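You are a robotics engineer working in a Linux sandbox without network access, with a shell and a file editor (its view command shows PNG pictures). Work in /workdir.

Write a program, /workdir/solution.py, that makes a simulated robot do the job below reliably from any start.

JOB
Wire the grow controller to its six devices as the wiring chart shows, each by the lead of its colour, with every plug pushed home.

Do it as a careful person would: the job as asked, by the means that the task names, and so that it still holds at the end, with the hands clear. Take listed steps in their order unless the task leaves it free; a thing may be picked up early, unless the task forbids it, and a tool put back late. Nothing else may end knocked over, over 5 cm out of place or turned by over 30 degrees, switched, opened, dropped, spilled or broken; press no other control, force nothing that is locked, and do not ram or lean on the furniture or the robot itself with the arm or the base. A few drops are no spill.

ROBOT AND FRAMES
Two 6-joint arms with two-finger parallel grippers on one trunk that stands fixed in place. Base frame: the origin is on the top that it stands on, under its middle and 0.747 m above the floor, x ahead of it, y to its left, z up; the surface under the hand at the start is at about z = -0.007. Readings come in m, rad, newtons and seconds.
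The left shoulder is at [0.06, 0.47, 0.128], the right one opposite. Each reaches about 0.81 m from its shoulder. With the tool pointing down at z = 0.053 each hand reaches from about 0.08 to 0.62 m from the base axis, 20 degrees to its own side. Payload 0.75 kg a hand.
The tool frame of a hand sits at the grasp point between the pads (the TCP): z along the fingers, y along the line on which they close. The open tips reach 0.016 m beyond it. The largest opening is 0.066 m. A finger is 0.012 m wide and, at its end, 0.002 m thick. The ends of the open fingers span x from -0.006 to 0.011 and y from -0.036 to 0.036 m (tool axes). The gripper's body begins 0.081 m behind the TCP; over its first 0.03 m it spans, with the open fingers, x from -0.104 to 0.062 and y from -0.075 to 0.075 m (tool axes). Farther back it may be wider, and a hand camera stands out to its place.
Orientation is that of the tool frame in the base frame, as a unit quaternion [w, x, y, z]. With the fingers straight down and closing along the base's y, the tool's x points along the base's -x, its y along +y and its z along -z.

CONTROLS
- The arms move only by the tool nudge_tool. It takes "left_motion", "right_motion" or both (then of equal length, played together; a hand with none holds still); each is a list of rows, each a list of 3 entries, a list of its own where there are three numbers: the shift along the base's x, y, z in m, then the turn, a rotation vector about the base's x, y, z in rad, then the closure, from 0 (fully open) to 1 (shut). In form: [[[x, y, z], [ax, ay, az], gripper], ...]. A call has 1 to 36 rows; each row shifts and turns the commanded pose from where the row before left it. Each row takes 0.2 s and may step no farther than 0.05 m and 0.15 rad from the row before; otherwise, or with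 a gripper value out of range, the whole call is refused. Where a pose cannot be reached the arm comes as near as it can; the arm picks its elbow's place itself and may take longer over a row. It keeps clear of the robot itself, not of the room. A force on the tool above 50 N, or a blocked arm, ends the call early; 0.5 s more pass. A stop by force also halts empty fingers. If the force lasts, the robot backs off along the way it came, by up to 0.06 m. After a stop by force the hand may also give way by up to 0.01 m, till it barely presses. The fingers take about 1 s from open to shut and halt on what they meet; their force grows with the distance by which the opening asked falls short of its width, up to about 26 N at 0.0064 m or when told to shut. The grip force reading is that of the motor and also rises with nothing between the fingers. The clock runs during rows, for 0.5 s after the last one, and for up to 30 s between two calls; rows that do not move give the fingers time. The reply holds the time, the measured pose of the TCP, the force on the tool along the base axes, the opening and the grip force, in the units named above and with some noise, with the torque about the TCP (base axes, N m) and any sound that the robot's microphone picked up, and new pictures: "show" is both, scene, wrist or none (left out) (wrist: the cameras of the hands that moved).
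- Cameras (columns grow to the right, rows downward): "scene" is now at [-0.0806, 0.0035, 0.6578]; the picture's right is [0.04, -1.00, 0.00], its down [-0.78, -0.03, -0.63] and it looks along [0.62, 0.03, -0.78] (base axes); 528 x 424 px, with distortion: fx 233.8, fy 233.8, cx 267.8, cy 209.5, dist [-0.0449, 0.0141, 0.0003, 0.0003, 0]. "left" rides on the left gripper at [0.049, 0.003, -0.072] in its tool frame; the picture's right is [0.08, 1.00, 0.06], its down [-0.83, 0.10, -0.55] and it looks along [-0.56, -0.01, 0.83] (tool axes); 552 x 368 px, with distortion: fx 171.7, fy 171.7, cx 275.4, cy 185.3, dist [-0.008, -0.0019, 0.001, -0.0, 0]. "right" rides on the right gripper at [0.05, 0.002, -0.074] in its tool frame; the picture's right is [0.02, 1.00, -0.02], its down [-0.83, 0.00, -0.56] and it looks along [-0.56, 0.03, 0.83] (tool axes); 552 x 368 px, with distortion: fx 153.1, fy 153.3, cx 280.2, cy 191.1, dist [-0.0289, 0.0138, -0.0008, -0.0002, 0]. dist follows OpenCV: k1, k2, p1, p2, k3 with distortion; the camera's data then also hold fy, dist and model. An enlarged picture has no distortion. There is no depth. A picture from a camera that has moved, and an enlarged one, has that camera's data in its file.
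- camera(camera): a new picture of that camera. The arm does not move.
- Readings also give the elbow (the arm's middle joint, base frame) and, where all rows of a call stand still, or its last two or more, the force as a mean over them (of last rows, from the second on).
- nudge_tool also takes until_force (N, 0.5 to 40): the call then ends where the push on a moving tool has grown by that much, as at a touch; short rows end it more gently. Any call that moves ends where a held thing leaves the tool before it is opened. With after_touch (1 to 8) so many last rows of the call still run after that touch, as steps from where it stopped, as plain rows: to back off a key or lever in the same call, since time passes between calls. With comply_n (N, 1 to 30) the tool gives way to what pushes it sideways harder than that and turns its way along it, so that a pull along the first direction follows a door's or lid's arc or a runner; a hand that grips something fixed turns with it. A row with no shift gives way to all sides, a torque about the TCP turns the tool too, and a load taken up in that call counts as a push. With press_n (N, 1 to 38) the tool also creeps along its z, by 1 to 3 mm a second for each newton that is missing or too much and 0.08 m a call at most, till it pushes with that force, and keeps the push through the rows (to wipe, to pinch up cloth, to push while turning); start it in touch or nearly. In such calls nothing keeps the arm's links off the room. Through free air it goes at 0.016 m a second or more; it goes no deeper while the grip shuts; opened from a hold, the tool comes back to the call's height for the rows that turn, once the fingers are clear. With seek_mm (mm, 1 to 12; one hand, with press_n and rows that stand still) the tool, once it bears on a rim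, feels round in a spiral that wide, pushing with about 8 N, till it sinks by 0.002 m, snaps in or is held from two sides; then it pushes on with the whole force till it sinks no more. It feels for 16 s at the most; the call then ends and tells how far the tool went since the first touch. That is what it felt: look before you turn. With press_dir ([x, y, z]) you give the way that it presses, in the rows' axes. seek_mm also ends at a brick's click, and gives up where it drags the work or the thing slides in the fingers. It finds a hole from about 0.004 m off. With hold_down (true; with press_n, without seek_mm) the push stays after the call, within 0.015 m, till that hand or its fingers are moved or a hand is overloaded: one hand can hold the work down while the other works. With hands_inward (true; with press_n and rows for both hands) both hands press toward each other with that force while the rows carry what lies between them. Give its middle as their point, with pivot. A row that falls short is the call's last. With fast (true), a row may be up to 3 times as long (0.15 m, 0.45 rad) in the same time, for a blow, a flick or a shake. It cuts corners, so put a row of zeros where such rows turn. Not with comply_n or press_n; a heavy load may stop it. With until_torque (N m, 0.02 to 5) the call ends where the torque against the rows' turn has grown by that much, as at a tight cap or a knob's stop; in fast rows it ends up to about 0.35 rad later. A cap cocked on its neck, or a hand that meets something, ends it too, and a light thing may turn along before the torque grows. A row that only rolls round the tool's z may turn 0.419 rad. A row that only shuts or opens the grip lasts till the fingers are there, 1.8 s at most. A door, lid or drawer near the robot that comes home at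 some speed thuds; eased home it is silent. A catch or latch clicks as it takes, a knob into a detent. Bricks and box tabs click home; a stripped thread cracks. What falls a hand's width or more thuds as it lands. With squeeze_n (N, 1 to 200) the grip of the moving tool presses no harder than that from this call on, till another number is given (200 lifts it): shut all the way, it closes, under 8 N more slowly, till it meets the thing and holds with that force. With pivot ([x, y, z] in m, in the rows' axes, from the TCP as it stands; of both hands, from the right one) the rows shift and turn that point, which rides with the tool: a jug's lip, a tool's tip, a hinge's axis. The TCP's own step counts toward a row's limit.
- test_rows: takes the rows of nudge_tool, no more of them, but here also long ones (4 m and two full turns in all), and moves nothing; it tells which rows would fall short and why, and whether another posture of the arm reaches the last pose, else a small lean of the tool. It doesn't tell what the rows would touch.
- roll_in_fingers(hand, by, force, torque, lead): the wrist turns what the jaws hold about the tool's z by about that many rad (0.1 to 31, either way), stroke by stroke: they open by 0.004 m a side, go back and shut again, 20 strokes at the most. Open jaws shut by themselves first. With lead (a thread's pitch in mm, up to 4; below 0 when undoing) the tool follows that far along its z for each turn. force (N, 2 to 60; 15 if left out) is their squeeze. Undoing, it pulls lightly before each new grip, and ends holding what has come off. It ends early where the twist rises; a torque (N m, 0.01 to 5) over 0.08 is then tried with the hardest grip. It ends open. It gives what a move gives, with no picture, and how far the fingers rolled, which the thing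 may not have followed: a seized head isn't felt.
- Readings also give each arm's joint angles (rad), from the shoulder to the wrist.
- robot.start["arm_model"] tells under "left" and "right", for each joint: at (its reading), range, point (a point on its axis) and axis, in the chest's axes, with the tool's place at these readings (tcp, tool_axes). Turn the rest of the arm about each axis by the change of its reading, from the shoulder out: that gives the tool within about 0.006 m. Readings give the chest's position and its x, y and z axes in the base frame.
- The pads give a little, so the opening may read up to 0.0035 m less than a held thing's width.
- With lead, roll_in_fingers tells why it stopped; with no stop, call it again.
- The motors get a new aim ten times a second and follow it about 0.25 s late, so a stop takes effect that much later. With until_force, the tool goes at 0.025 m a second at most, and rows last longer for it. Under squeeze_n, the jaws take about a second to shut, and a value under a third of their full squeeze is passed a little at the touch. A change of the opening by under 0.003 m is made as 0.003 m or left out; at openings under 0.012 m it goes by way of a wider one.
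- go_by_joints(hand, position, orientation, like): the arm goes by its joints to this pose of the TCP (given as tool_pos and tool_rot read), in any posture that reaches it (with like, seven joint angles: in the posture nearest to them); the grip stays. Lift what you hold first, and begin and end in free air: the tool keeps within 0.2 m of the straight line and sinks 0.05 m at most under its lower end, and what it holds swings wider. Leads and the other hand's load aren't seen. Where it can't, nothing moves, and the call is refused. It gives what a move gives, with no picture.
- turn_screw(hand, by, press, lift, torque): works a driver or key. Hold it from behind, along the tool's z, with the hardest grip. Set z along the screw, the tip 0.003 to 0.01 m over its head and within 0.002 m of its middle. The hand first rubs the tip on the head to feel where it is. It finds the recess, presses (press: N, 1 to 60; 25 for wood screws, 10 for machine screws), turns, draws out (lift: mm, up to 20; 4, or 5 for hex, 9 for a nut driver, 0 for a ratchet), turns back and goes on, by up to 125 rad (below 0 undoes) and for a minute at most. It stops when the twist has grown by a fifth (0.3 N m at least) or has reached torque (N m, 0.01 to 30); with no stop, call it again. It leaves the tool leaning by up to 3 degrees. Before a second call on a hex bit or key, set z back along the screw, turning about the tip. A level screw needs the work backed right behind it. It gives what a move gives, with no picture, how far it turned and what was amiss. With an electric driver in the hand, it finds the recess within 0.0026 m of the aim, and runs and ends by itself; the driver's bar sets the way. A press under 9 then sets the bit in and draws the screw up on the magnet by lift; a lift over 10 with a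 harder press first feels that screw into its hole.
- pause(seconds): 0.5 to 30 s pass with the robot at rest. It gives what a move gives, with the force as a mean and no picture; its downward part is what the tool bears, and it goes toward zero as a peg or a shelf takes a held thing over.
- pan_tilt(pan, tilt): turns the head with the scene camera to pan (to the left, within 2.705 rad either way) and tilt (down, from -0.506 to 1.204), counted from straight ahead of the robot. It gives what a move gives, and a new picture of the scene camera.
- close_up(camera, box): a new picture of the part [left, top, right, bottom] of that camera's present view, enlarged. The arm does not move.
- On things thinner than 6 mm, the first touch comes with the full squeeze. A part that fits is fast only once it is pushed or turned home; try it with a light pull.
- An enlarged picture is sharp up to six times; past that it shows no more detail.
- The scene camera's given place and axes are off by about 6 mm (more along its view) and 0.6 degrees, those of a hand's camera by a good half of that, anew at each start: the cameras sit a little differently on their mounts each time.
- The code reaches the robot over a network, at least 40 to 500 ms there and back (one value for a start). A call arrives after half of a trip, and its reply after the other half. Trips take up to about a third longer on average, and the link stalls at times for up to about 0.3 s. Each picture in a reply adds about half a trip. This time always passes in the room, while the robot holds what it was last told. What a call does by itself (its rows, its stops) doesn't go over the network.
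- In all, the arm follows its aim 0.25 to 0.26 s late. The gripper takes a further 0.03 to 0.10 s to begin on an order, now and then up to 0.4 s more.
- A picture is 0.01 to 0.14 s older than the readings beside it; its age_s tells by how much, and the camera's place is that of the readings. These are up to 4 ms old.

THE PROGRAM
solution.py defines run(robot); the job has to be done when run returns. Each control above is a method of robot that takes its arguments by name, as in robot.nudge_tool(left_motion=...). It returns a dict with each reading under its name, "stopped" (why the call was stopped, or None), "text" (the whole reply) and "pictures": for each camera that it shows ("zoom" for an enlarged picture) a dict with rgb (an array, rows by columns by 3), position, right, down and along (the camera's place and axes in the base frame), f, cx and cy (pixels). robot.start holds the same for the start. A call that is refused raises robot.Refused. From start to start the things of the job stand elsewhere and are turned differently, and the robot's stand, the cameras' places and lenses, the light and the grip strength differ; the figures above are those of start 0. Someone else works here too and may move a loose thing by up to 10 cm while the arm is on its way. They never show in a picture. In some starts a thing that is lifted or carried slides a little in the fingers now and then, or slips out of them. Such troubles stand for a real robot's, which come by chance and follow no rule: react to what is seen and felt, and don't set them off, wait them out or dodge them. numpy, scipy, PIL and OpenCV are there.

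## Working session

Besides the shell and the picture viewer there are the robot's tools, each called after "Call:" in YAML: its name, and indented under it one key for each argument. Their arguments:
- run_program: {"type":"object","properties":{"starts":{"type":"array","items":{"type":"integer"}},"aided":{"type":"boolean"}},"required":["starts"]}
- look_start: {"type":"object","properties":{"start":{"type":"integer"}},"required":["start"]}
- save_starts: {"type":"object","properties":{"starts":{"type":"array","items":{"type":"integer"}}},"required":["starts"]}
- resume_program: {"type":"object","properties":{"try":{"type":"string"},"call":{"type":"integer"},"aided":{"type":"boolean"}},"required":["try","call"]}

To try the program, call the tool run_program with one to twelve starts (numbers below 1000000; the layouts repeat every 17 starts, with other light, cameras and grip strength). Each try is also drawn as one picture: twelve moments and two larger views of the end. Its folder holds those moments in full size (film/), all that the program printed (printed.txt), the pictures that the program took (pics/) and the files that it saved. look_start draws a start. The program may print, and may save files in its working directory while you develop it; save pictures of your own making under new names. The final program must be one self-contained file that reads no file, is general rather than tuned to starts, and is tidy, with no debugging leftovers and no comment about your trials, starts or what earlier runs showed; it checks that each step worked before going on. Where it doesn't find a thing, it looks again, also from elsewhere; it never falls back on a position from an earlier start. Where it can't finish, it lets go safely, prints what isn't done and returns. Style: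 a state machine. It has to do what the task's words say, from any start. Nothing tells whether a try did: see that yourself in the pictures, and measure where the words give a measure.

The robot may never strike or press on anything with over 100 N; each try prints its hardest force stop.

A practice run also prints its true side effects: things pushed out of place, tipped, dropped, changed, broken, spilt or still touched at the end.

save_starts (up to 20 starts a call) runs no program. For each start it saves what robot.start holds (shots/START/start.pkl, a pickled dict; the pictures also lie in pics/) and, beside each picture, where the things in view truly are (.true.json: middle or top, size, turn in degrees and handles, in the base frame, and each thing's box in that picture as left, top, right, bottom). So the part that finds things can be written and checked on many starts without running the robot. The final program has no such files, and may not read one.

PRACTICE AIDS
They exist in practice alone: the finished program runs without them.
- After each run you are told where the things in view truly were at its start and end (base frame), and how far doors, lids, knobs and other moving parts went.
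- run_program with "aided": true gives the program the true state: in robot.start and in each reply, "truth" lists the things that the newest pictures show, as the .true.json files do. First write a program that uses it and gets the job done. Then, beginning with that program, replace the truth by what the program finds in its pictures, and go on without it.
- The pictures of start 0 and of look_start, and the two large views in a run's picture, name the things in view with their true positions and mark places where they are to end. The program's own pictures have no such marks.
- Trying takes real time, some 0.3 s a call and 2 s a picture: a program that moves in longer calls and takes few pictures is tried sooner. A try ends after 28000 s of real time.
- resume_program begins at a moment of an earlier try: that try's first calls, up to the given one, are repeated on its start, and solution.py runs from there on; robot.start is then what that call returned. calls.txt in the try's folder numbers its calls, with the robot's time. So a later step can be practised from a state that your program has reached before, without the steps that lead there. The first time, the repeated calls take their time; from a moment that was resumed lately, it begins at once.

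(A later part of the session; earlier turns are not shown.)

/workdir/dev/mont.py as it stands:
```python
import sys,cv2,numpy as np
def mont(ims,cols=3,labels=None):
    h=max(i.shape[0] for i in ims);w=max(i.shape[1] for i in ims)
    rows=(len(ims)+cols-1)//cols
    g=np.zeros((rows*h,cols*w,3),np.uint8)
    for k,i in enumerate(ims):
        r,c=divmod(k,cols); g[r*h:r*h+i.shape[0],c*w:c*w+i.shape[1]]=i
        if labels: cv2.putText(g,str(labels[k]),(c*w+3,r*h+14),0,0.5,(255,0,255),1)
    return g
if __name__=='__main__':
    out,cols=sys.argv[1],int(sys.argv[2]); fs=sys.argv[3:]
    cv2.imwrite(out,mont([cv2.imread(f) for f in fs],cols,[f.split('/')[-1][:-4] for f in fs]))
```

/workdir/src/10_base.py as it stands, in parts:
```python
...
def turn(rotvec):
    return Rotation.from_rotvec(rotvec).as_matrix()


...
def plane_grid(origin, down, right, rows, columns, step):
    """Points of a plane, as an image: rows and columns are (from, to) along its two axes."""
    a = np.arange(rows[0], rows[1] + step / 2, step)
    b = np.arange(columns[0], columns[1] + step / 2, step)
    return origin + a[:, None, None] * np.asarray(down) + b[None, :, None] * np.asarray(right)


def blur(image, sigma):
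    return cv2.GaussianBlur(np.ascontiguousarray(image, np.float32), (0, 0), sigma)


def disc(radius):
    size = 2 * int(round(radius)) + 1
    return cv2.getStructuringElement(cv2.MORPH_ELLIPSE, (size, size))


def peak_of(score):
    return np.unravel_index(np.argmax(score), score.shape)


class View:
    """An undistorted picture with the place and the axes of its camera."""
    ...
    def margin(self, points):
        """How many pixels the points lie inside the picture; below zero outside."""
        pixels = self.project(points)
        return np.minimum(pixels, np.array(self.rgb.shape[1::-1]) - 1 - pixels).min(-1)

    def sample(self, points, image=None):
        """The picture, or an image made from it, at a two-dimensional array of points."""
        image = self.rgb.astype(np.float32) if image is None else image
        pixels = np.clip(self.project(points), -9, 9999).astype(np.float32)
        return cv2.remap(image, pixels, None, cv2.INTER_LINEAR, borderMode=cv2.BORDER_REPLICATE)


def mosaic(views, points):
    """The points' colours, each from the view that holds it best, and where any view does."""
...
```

```bash
cd /workdir
cat > src/20_rack.py <<'EOF'
# ---------------------------------------------------------------- the rack and the chart

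SOCKET_HEIGHT = 0.034                   # of a socket's axis over the table
HOLE_RADII = (0.0021, 0.0031)           # for thin pins and for thick pins
BOARD_LIP = 0.010                       # the board stands out so far before the faces
RACK_HALF_LENGTH = 0.39
DEVICE_HEIGHT = 0.115                   # of the tallest one, over the table
CHART_FOOT = (0.135, 0.060)             # behind the faces, and over the sockets
CHART_LEAN = 28 * DEG


class Rack:
    """Sockets 0 to 5 are the controller's and 6 to 11 the devices', each from left to right.

    shape: the controller's middle, the heading into the sockets, their pitch, and for each
    device's socket how far it lies behind, left of and above that middle.
    """

    def __init__(self, shape):
        self.shape = np.array(shape, float)
        self.centre, self.heading, self.pitch = self.shape[:3], self.shape[3], self.shape[4]
        self.axes = turn(UP * self.heading)
        self.inward, self.left = self.axes[:, 0], self.axes[:, 1]
        ports = np.outer(2.5 - np.arange(6), [0, self.pitch, 0])
        self.sockets = self.centre + np.vstack([ports, self.shape[5:].reshape(6, 3)]) @ self.axes.T

    def local(self, points):
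        return (points - self.centre) @ self.axes

    def point(self, before, left, above):
        return self.centre + self.axes @ [-before, left, above]


def hole_score(grey, step, radius):
    """How much darker a disc round each pixel is than nearly all of its rim."""
    smooth = blur(grey, max(0.3 * MM / step, 0.6))
    core = disc(0.6 * radius / step).astype(np.float32)
    inside = cv2.filter2D(smooth, -1, core / core.sum())
    reach = (radius + 0.3 * MM) / step
    rim = [ndimage.shift(smooth, (reach * np.sin(a), reach * np.cos(a)), order=1, mode="nearest")
           for a in np.arange(12) * np.pi / 6]
    return np.sort(rim, axis=0)[:3].mean(0) - inside


def log_grey(rgb):
    return np.log(rgb.mean(-1) + 20.0)


def fit_hole(view, rack, guess, radius):
    """The middle and radius of the hole at guess on the face plane, or None if none is there."""
    angles = np.arange(36) * np.pi / 18
    spokes = np.outer(np.cos(angles), rack.left) + np.outer(np.sin(angles), UP)
    radii = np.linspace(0.3, 1.7, 57) * radius
    basis = np.column_stack([np.cos(angles), np.sin(angles), np.ones(36)])
    grey = log_grey(view.rgb).astype(np.float32)
    centre = guess
    for _ in range(3):
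        points = centre + radii[None, :, None] * spokes[:, None]
        if view.margin(points).min() < 0:
            return None
        rise = ndimage.gaussian_filter(view.sample(points, grey), (0.7, 2.0), order=(0, 1),
                                       mode=("wrap", "nearest"))
        edge = radii[rise.argmax(1)]
        weight = np.ones(36)
        for tolerance in (0.3, 0.2, 0.1, 0.07):
            fit = np.linalg.lstsq(basis * weight[:, None], edge * weight, rcond=None)[0]
            miss = np.abs(basis @ fit - edge) / radius
            weight = 1 / (1 + (miss / tolerance) ** 2)
        centre = centre + fit[0] * rack.left + fit[1] * UP
    if np.mean(miss < 0.13) < 0.7 or not 0.7 < fit[2] / radius < 1.35:
        return None
    return centre, fit[2]


def find_hole(view, rack, guess, radius, reach):
    """The hole within reach of guess on the face plane, or None."""
    step, span = 0.25 * MM, reach + 2 * radius
    grid = plane_grid(guess, -UP, -rack.left, (-span, span), (-span, span), step)
    score = hole_score(log_grey(view.sample(grid)), step, radius)
    score[(np.linalg.norm(grid - guess, axis=2) > reach) | (view.margin(grid) < 3)] = 0
    found = fit_hole(view, rack, grid[peak_of(score)], radius) if score.max() > 0.06 else None
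    return found[0] if found else None


def find_port_row(view, around):
    """Six dark dots in an even row at socket height, from left to right, or None."""
    step = 0.5 * MM
    grid = plane_grid(around, [-1, 0, 0], [0, -1, 0], (-0.2, 0.2), (-0.24, 0.24), step)
    grey = blur(log_grey(view.sample(grid)), 1.0)
    ring = cv2.circle(np.zeros((21, 21), np.uint8), (10, 10), 10, 1)
    score = np.where(view.margin(grid) > 3, cv2.erode(grey, ring) - grey, 0)
    peaks = (score == ndimage.maximum_filter(score, 11)) & (score > 0.25)
    dots, strength = grid[peaks], score[peaks]
    best, best_strength = None, 0.0
    for first in dots:
        for span in dots - first:
            if span[1] < -0.1 and 0.125 < np.linalg.norm(span) < 0.19:
                even = first + np.outer(np.arange(6) / 5, span)
                distance = np.linalg.norm(even[:, None] - dots, axis=2)
                nearest = distance.argmin(1)
                if distance.min(1).max() < 2.5 * MM and strength[nearest].sum() > best_strength:
                    best, best_strength = dots[nearest], strength[nearest].sum()
    return best


def find_sockets(views, row):
    """The rack and its holes' radii, from the controller's row and views of the whole front."""
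    stride = np.polyfit(np.arange(6), row, 1)[0]
    shape = np.r_[row.mean(0), np.arctan2(stride[0], -stride[1]), np.linalg.norm(stride)]
    rack = Rack(np.r_[shape, np.zeros(18)])
    step = 0.3 * MM
    grid = plane_grid(rack.centre, -UP, -rack.left, (-0.011, 0.012),
                      (-RACK_HALF_LENGTH, RACK_HALF_LENGTH), step)
    front, seen = mosaic(views, grid)
    score = np.max([hole_score(log_grey(front), step, radius) for radius in HOLE_RADII], axis=0)
    local = rack.local(grid)
    score[~seen | (np.abs(local[..., 2] + MM) > 6 * MM)] = 0
    devices = []
    for side in (1, -1):
        free = np.where(side * local[..., 1] > 3.8 * rack.pitch, score, 0)
        for _ in range(3):
            if free.max() < 0.04:
                return None
            devices.append(local[peak_of(free)])
            free[np.abs(local[..., 1] - devices[-1][1]) < 0.05] = 0
    rack = Rack(np.r_[shape, np.ravel(sorted(devices, key=lambda place: -place[1]))])
    radii = []
    for socket in rack.sockets:
        view = max(views, key=lambda v: v.margin(socket))
        fits = [fit_hole(view, rack, socket, radius) for radius in HOLE_RADII]
        if not any(fits):
            return None
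        measured = np.mean([fit[1] for fit in fits if fit])
        radii.append(min(HOLE_RADII, key=lambda radius: abs(np.log(radius / measured))))
    return rack, radii


EOF
cat > dev/common.py <<'EOF'
import sys,glob,json,pickle,os,time;sys.path.insert(0,'/workdir/dev')
for _f in sorted(glob.glob('/workdir/src/*.py')): exec(compile(open(_f).read(),_f,'exec'))
from mont import mont
np.set_printoptions(precision=2,suppress=True,linewidth=200)
def loadview(f):
    c=json.load(open(f[:-4]+'.json'));c['rgb']=cv2.imread(f)[...,::-1].copy();return View(c)
def truth0(s):
    seen={}
    for c in('scene','left','right'):
        for t in json.load(open(f'/workdir/shots/{s}/pics/000_{c}.true.json'))['things']:
            if 'plug' in t['name']:seen[tuple(t['centre'])]=t
    return list(seen.values())
def table_z(s): return float(np.median([t['foot_top_z'][0] for t in truth0(s%17)]))
def u8(im): return np.ascontiguousarray(np.clip(im,0,255).astype(np.uint8)[...,::-1]) if im.ndim==3 else cv2.cvtColor(np.clip(im,0,255).astype(np.uint8),8)
def show(ims,cols=3,labels=None,name='m'): cv2.imwrite(f'/workdir/dev/{name}.png',mont(ims,cols,labels))
EOF
cat > dev/t_rack.py <<'EOF'
from common import *
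R={};charts=[];tops=[]
for s in range(17):
    d=glob.glob(f'runs/00[67]_start{s}')[0];V=[loadview(f) for f in sorted(glob.glob(d+'/pics/00[3-9]_zoom.png'))]
    t=time.time();row=None
    for v in (V[5],V[0],V[1]):
        row=find_port_row(v,np.array([.38,0,table_z(s)+.034]))
        if row is not None:break
    out=find_sockets(V[4:]+(V[:2] if s in(12,5,3,10) else []),row)
    if out is None: print(s,'fail');continue
    rack,radii=out;R[s]=out
    print(s,(1000*rack.local(rack.sockets[6:])[:,1:]).T.round(0).astype(int).tolist(),[int(r*1e4) for r in radii],round(time.time()-t,1))
    up=np.cos(CHART_LEAN)*UP+np.sin(CHART_LEAN)*rack.inward
    charts.append(u8(loadview(d+'/pics/011_zoom.png').sample(plane_grid(rack.point(-.135,0,.06),-up,-rack.left,(-.30,.04),(-.26,.26),.0016))))
    v=loadview(d+'/pics/002_scene.png');G=plane_grid(rack.point(0,0,-.034),-rack.inward,-rack.left,(-.35,.45),(-.8,0),.004)
    im=u8(v.sample(G));im[:,::25]=(0,0,255);tops.append(im)
pickle.dump({s:(r.shape,x) for s,(r,x) in R.items()},open('dev/racks.pkl','wb'))
show(charts,5,list(R));show(tops,9,list(R),'m2')
EOF
python3 dev/t_rack.py
```

```text
0 [[329, 248, 162, -161, -248, -327], [-2, -3, -1, 1, 0, 1]] [31, 31, 31, 21, 21, 31, 31, 31, 31, 31, 21, 21] 0.5
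1 [[331, 250, 163, -163, -250, -332], [-2, -2, -1, 1, 0, 1]] [31, 31, 31, 21, 21, 31, 31, 31, 31, 31, 21, 21] 0.4
2 fail
3 failTraceback (most recent call last):
  File "/workdir/dev/t_rack.py", line 9, in <module>
    out=find_sockets(V[4:]+(V[:2] if s in(12,5,3,10) else []),row)
  File "/workdir/src/20_rack.py", line 108, in find_sockets
    stride = np.polyfit(np.arange(6), row, 1)[0]
             ~~~~~~~~~~^^^^^^^^^^^^^^^^^^^^^^
    y = NX.asarray(y) + 0.0
        ~~~~~~~~~~~~~~^~~~~
TypeError: unsupported operand type(s) for +: 'NoneType' and 'float'
```

View /workdir/dev/m.png

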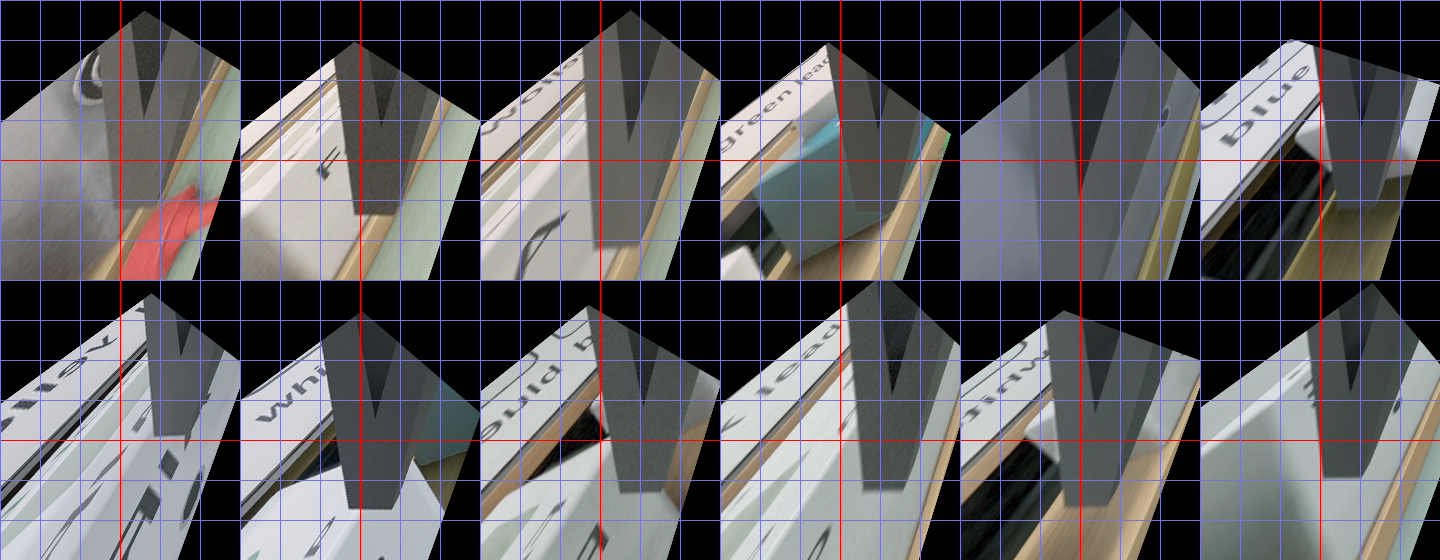

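View /workdir/dev/m2.png

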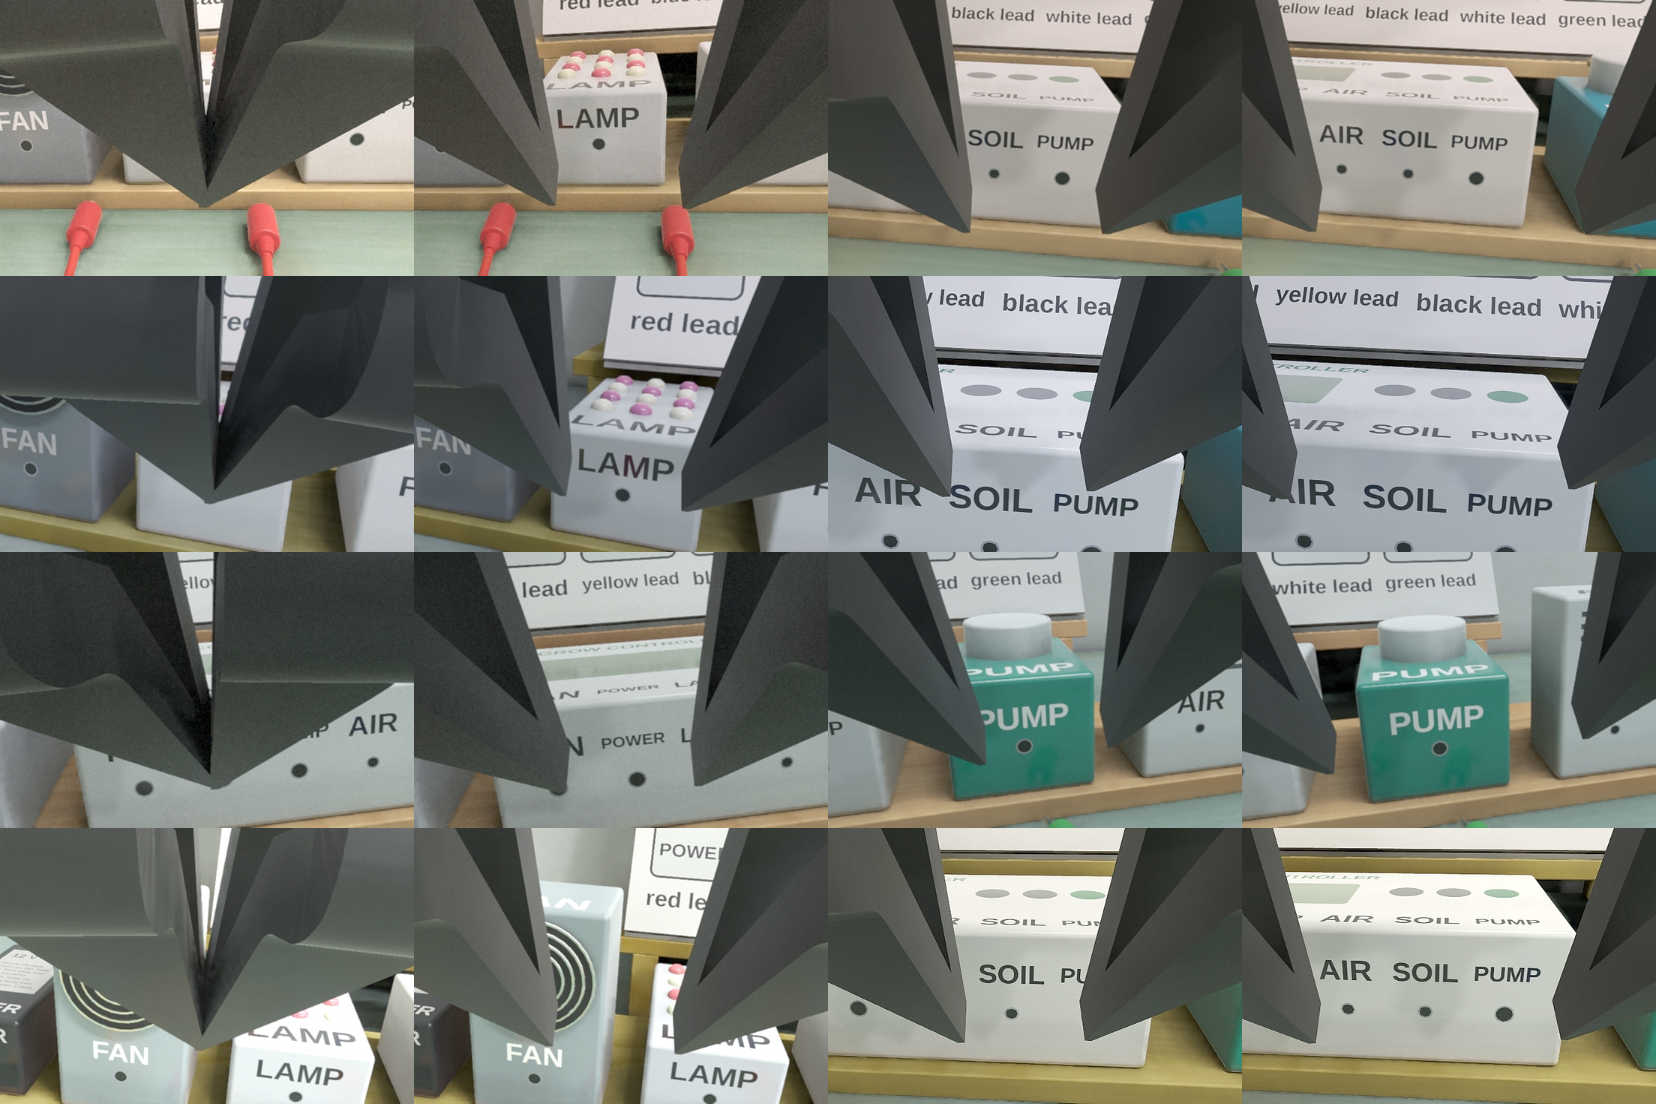

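```bash
cd /workdir; ls; ls src dev runs
```

```text
dev
pics
runs
shots
solution.py
src
start0
dev:
all0.png
all1.png
an1.py
base0.py
common.py
fing.py
fing2.py
fit.py
geo.py
kin0.py
m.png
m2.png
mont.py
plot.py
rack0.py
sfm.py
t_rack.py

runs:
002_start1
003_start0
005_start0
006_start0
006_start1
006_start2
006_start3
006_start4
006_start5
006_start6
006_start7
006_start8
007_start10
007_start11
007_start12
007_start13
007_start14
007_start15
007_start16
007_start9
008_start0

src:
10_base.py
20_rack.py
```

```bash
cd /workdir; cat src/10_base.py; cat src/20_rack.py; cat dev/common.py; cat dev/t_rack.py
```

```text
"""Wire the grow controller to its six devices as the wiring chart shows.

The head camera finds the sockets and reads the chart. Each arm then calibrates itself on
the sockets with its hand camera. A state machine takes the plugs one by one from the table
to their sockets, checks every step by eye or by feel, and inspects all twelve at the end.
"""
from dataclasses import dataclass, field

import cv2
import numpy as np
from scipy import ndimage
from scipy.optimize import least_squares, linear_sum_assignment, minimize
from scipy.spatial.transform import Rotation

UP = np.array([0.0, 0.0, 1.0])
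DEG = np.pi / 180
MM = 0.001


class Trouble(Exception):
    """A step did not work; the state machine decides how to go on."""


# ---------------------------------------------------------------- geometry and pictures

def unit(v):
    return v / np.linalg.norm(v, axis=-1, keepdims=True)


def turn(rotvec):
    return Rotation.from_rotvec(rotvec).as_matrix()


def turn_between(a, b):
    """The rotation vector that takes orientation a to orientation b."""
    return Rotation.from_matrix(b @ a.T).as_rotvec()


def wrap(angle):
    return (angle + np.pi) % (2 * np.pi) - np.pi


def level(heading):
    return np.array([np.cos(heading), np.sin(heading), 0.0])


def hand_axes(heading, tilt, roll=0.0):
    """Fingers down, leaning ahead by tilt and rolled about the heading."""
    return (turn(UP * heading) @ turn([roll, 0, 0]) @ turn([0, -tilt, 0])
            @ np.diag([-1.0, 1.0, -1.0]))


def plane_grid(origin, down, right, rows, columns, step):
    """Points of a plane, as an image: rows and columns are (from, to) along its two axes."""
    a = np.arange(rows[0], rows[1] + step / 2, step)
    b = np.arange(columns[0], columns[1] + step / 2, step)
    return origin + a[:, None, None] * np.asarray(down) + b[None, :, None] * np.asarray(right)


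def blur(image, sigma):
    return cv2.GaussianBlur(np.ascontiguousarray(image, np.float32), (0, 0), sigma)


def disc(radius):
    size = 2 * int(round(radius)) + 1
    return cv2.getStructuringElement(cv2.MORPH_ELLIPSE, (size, size))


def peak_of(score):
    return np.unravel_index(np.argmax(score), score.shape)


class View:
    """An undistorted picture with the place and the axes of its camera."""

    def __init__(self, picture):
        self.rgb = picture["rgb"]
        self.f = picture["f"]
        self.centre = np.array([picture["cx"], picture["cy"]]) - 0.5
        self.read_place = np.array(picture["position"], float)
        axes = np.column_stack([picture[name] for name in ("right", "down", "along")])
        self.read_axes = Rotation.from_matrix(axes).as_matrix()
        self.place, self.axes = self.read_place, self.read_axes
        self.joints = None
        self.opening = None

    def project(self, points):
        local = (points - self.place) @ self.axes
        return self.centre + self.f * local[..., :2] / np.maximum(local[..., 2:], 1e-4)

    def rays(self, pixels):
        flat = (np.asarray(pixels, float) - self.centre) / self.f
        return unit(np.concatenate([flat, np.ones_like(flat[..., :1])], -1) @ self.axes.T)

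    def margin(self, points):
        """How many pixels the points lie inside the picture; below zero outside."""
        pixels = self.project(points)
        return np.minimum(pixels, np.array(self.rgb.shape[1::-1]) - 1 - pixels).min(-1)

    def sample(self, points, image=None):
        """The picture, or an image made from it, at a two-dimensional array of points."""
        image = self.rgb.astype(np.float32) if image is None else image
        pixels = np.clip(self.project(points), -9, 9999).astype(np.float32)
        return cv2.remap(image, pixels, None, cv2.INTER_LINEAR, borderMode=cv2.BORDER_REPLICATE)


def mosaic(views, points):
    """The points' colours, each from the view that holds it best, and where any view does."""
    image = np.zeros(points.shape, np.float32)
    best = np.zeros(points.shape[:2])
    for view in views:
        margin = view.margin(points)
        better = margin > best
        image[better] = view.sample(points)[better]
        best[better] = margin[better]
    return image, best > 0


def close_up(robot, camera, direction, half_width):
    """An enlarged picture round a direction (camera axes), half_width wide as a tangent."""
    lens = robot.start["pictures"][camera]
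    size = np.array(lens["rgb"].shape[1::-1], float)
    flat = direction[:2] / max(direction[2], 0.2 * np.linalg.norm(direction))
    k1, k2 = lens["dist"][:2] if "dist" in lens else (0.0, 0.0)
    square = min(flat @ flat, 2.0)
    middle = [lens["cx"], lens["cy"]] + lens["f"] * flat * (1 + k1 * square + k2 * square ** 2)
    half = min(half_width * lens["f"], size[0] / 2) * size / size[0]
    middle = np.clip(middle, half, size - half)
    box = [float(value) for value in np.r_[middle - half, middle + half]]
    return View(robot.close_up(camera=camera, box=box)["pictures"]["zoom"])


class Head:
    """The scene camera, with the correction of its pose that calibration finds."""

    def __init__(self, robot):
        self.robot = robot
        self.error = np.zeros(6)
        self.view = None

    def aim(self, pan, tilt):
        self.view = View(self.robot.pan_tilt(pan=pan, tilt=tilt)["pictures"]["scene"])

    def camera_pose(self, view, error):
        return view.read_place + view.read_axes @ error[3:], view.read_axes @ turn(error[:3])

    def correct(self, view):
        view.place, view.axes = self.camera_pose(view, self.error)
        return view

    def look(self, point, half_width):
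        self.correct(self.view)
        direction = (point - self.view.place) @ self.view.axes
        return self.correct(close_up(self.robot, "scene", direction, half_width))


# ---------------------------------------------------------------- the rack and the chart

SOCKET_HEIGHT = 0.034                   # of a socket's axis over the table
HOLE_RADII = (0.0021, 0.0031)           # for thin pins and for thick pins
BOARD_LIP = 0.010                       # the board stands out so far before the faces
RACK_HALF_LENGTH = 0.39
DEVICE_HEIGHT = 0.115                   # of the tallest one, over the table
CHART_FOOT = (0.135, 0.060)             # behind the faces, and over the sockets
CHART_LEAN = 28 * DEG


class Rack:
    """Sockets 0 to 5 are the controller's and 6 to 11 the devices', each from left to right.

    shape: the controller's middle, the heading into the sockets, their pitch, and for each
    device's socket how far it lies behind, left of and above that middle.
    """

    def __init__(self, shape):
        self.shape = np.array(shape, float)
        self.centre, self.heading, self.pitch = self.shape[:3], self.shape[3], self.shape[4]
        self.axes = turn(UP * self.heading)
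        self.inward, self.left = self.axes[:, 0], self.axes[:, 1]
        ports = np.outer(2.5 - np.arange(6), [0, self.pitch, 0])
        self.sockets = self.centre + np.vstack([ports, self.shape[5:].reshape(6, 3)]) @ self.axes.T

    def local(self, points):
        return (points - self.centre) @ self.axes

    def point(self, before, left, above):
        return self.centre + self.axes @ [-before, left, above]


def hole_score(grey, step, radius):
    """How much darker a disc round each pixel is than nearly all of its rim."""
    smooth = blur(grey, max(0.3 * MM / step, 0.6))
    core = disc(0.6 * radius / step).astype(np.float32)
    inside = cv2.filter2D(smooth, -1, core / core.sum())
    reach = (radius + 0.3 * MM) / step
    rim = [ndimage.shift(smooth, (reach * np.sin(a), reach * np.cos(a)), order=1, mode="nearest")
           for a in np.arange(12) * np.pi / 6]
    return np.sort(rim, axis=0)[:3].mean(0) - inside


def log_grey(rgb):
    return np.log(rgb.mean(-1) + 20.0)


def fit_hole(view, rack, guess, radius):
    """The middle and radius of the hole at guess on the face plane, or None if none is there."""
    angles = np.arange(36) * np.pi / 18
    spokes = np.outer(np.cos(angles), rack.left) + np.outer(np.sin(angles), UP)
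    radii = np.linspace(0.3, 1.7, 57) * radius
    basis = np.column_stack([np.cos(angles), np.sin(angles), np.ones(36)])
    grey = log_grey(view.rgb).astype(np.float32)
    centre = guess
    for _ in range(3):
        points = centre + radii[None, :, None] * spokes[:, None]
        if view.margin(points).min() < 0:
            return None
        rise = ndimage.gaussian_filter(view.sample(points, grey), (0.7, 2.0), order=(0, 1),
                                       mode=("wrap", "nearest"))
        edge = radii[rise.argmax(1)]
        weight = np.ones(36)
        for tolerance in (0.3, 0.2, 0.1, 0.07):
            fit = np.linalg.lstsq(basis * weight[:, None], edge * weight, rcond=None)[0]
            miss = np.abs(basis @ fit - edge) / radius
            weight = 1 / (1 + (miss / tolerance) ** 2)
        centre = centre + fit[0] * rack.left + fit[1] * UP
    if np.mean(miss < 0.13) < 0.7 or not 0.7 < fit[2] / radius < 1.35:
        return None
    return centre, fit[2]


def find_hole(view, rack, guess, radius, reach):
    """The hole within reach of guess on the face plane, or None."""
    step, span = 0.25 * MM, reach + 2 * radius
    grid = plane_grid(guess, -UP, -rack.left, (-span, span), (-span, span), step)
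    score = hole_score(log_grey(view.sample(grid)), step, radius)
    score[(np.linalg.norm(grid - guess, axis=2) > reach) | (view.margin(grid) < 3)] = 0
    found = fit_hole(view, rack, grid[peak_of(score)], radius) if score.max() > 0.06 else None
    return found[0] if found else None


def find_port_row(view, around):
    """Six dark dots in an even row at socket height, from left to right, or None."""
    step = 0.5 * MM
    grid = plane_grid(around, [-1, 0, 0], [0, -1, 0], (-0.2, 0.2), (-0.24, 0.24), step)
    grey = blur(log_grey(view.sample(grid)), 1.0)
    ring = cv2.circle(np.zeros((21, 21), np.uint8), (10, 10), 10, 1)
    score = np.where(view.margin(grid) > 3, cv2.erode(grey, ring) - grey, 0)
    peaks = (score == ndimage.maximum_filter(score, 11)) & (score > 0.25)
    dots, strength = grid[peaks], score[peaks]
    best, best_strength = None, 0.0
    for first in dots:
        for span in dots - first:
            if span[1] < -0.1 and 0.125 < np.linalg.norm(span) < 0.19:
                even = first + np.outer(np.arange(6) / 5, span)
                distance = np.linalg.norm(even[:, None] - dots, axis=2)
                nearest = distance.argmin(1)
                if distance.min(1).max() < 2.5 * MM and strength[nearest].sum() > best_strength:
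                    best, best_strength = dots[nearest], strength[nearest].sum()
    return best


def find_sockets(views, row):
    """The rack and its holes' radii, from the controller's row and views of the whole front."""
    stride = np.polyfit(np.arange(6), row, 1)[0]
    shape = np.r_[row.mean(0), np.arctan2(stride[0], -stride[1]), np.linalg.norm(stride)]
    rack = Rack(np.r_[shape, np.zeros(18)])
    step = 0.3 * MM
    grid = plane_grid(rack.centre, -UP, -rack.left, (-0.011, 0.012),
                      (-RACK_HALF_LENGTH, RACK_HALF_LENGTH), step)
    front, seen = mosaic(views, grid)
    score = np.max([hole_score(log_grey(front), step, radius) for radius in HOLE_RADII], axis=0)
    local = rack.local(grid)
    score[~seen | (np.abs(local[..., 2] + MM) > 6 * MM)] = 0
    devices = []
    for side in (1, -1):
        free = np.where(side * local[..., 1] > 3.8 * rack.pitch, score, 0)
        for _ in range(3):
            if free.max() < 0.04:
                return None
            devices.append(local[peak_of(free)])
            free[np.abs(local[..., 1] - devices[-1][1]) < 0.05] = 0
    rack = Rack(np.r_[shape, np.ravel(sorted(devices, key=lambda place: -place[1]))])
    radii = []
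    for socket in rack.sockets:
        view = max(views, key=lambda v: v.margin(socket))
        fits = [fit_hole(view, rack, socket, radius) for radius in HOLE_RADII]
        if not any(fits):
            return None
        measured = np.mean([fit[1] for fit in fits if fit])
        radii.append(min(HOLE_RADII, key=lambda radius: abs(np.log(radius / measured))))
    return rack, radii


import sys,glob,json,pickle,os,time;sys.path.insert(0,'/workdir/dev')
for _f in sorted(glob.glob('/workdir/src/*.py')): exec(compile(open(_f).read(),_f,'exec'))
from mont import mont
np.set_printoptions(precision=2,suppress=True,linewidth=200)
def loadview(f):
    c=json.load(open(f[:-4]+'.json'));c['rgb']=cv2.imread(f)[...,::-1].copy();return View(c)
def truth0(s):
    seen={}
    for c in('scene','left','right'):
        for t in json.load(open(f'/workdir/shots/{s}/pics/000_{c}.true.json'))['things']:
            if 'plug' in t['name']:seen[tuple(t['centre'])]=t
    return list(seen.values())
def table_z(s): return float(np.median([t['foot_top_z'][0] for t in truth0(s%17)]))
def u8(im): return np.ascontiguousarray(np.clip(im,0,255).astype(np.uint8)[...,::-1]) if im.ndim==3 else cv2.cvtColor(np.clip(im,0,255).astype(np.uint8),8)
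def show(ims,cols=3,labels=None,name='m'): cv2.imwrite(f'/workdir/dev/{name}.png',mont(ims,cols,labels))
from common import *
R={};charts=[];tops=[]
for s in range(17):
    d=glob.glob(f'runs/00[67]_start{s}')[0];V=[loadview(f) for f in sorted(glob.glob(d+'/pics/00[3-9]_zoom.png'))]
    t=time.time();row=None
    for v in (V[5],V[0],V[1]):
        row=find_port_row(v,np.array([.38,0,table_z(s)+.034]))
        if row is not None:break
    out=find_sockets(V[4:]+(V[:2] if s in(12,5,3,10) else []),row)
    if out is None: print(s,'fail');continue
    rack,radii=out;R[s]=out
    print(s,(1000*rack.local(rack.sockets[6:])[:,1:]).T.round(0).astype(int).tolist(),[int(r*1e4) for r in radii],round(time.time()-t,1))
    up=np.cos(CHART_LEAN)*UP+np.sin(CHART_LEAN)*rack.inward
    charts.append(u8(loadview(d+'/pics/011_zoom.png').sample(plane_grid(rack.point(-.135,0,.06),-up,-rack.left,(-.30,.04),(-.26,.26),.0016))))
    v=loadview(d+'/pics/002_scene.png');G=plane_grid(rack.point(0,0,-.034),-rack.inward,-rack.left,(-.35,.45),(-.8,0),.004)
    im=u8(v.sample(G));im[:,::25]=(0,0,255);tops.append(im)
pickle.dump({s:(r.shape,x) for s,(r,x) in R.items()},open('dev/racks.pkl','wb'))
show(charts,5,list(R));show(tops,9,list(R),'m2')
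```

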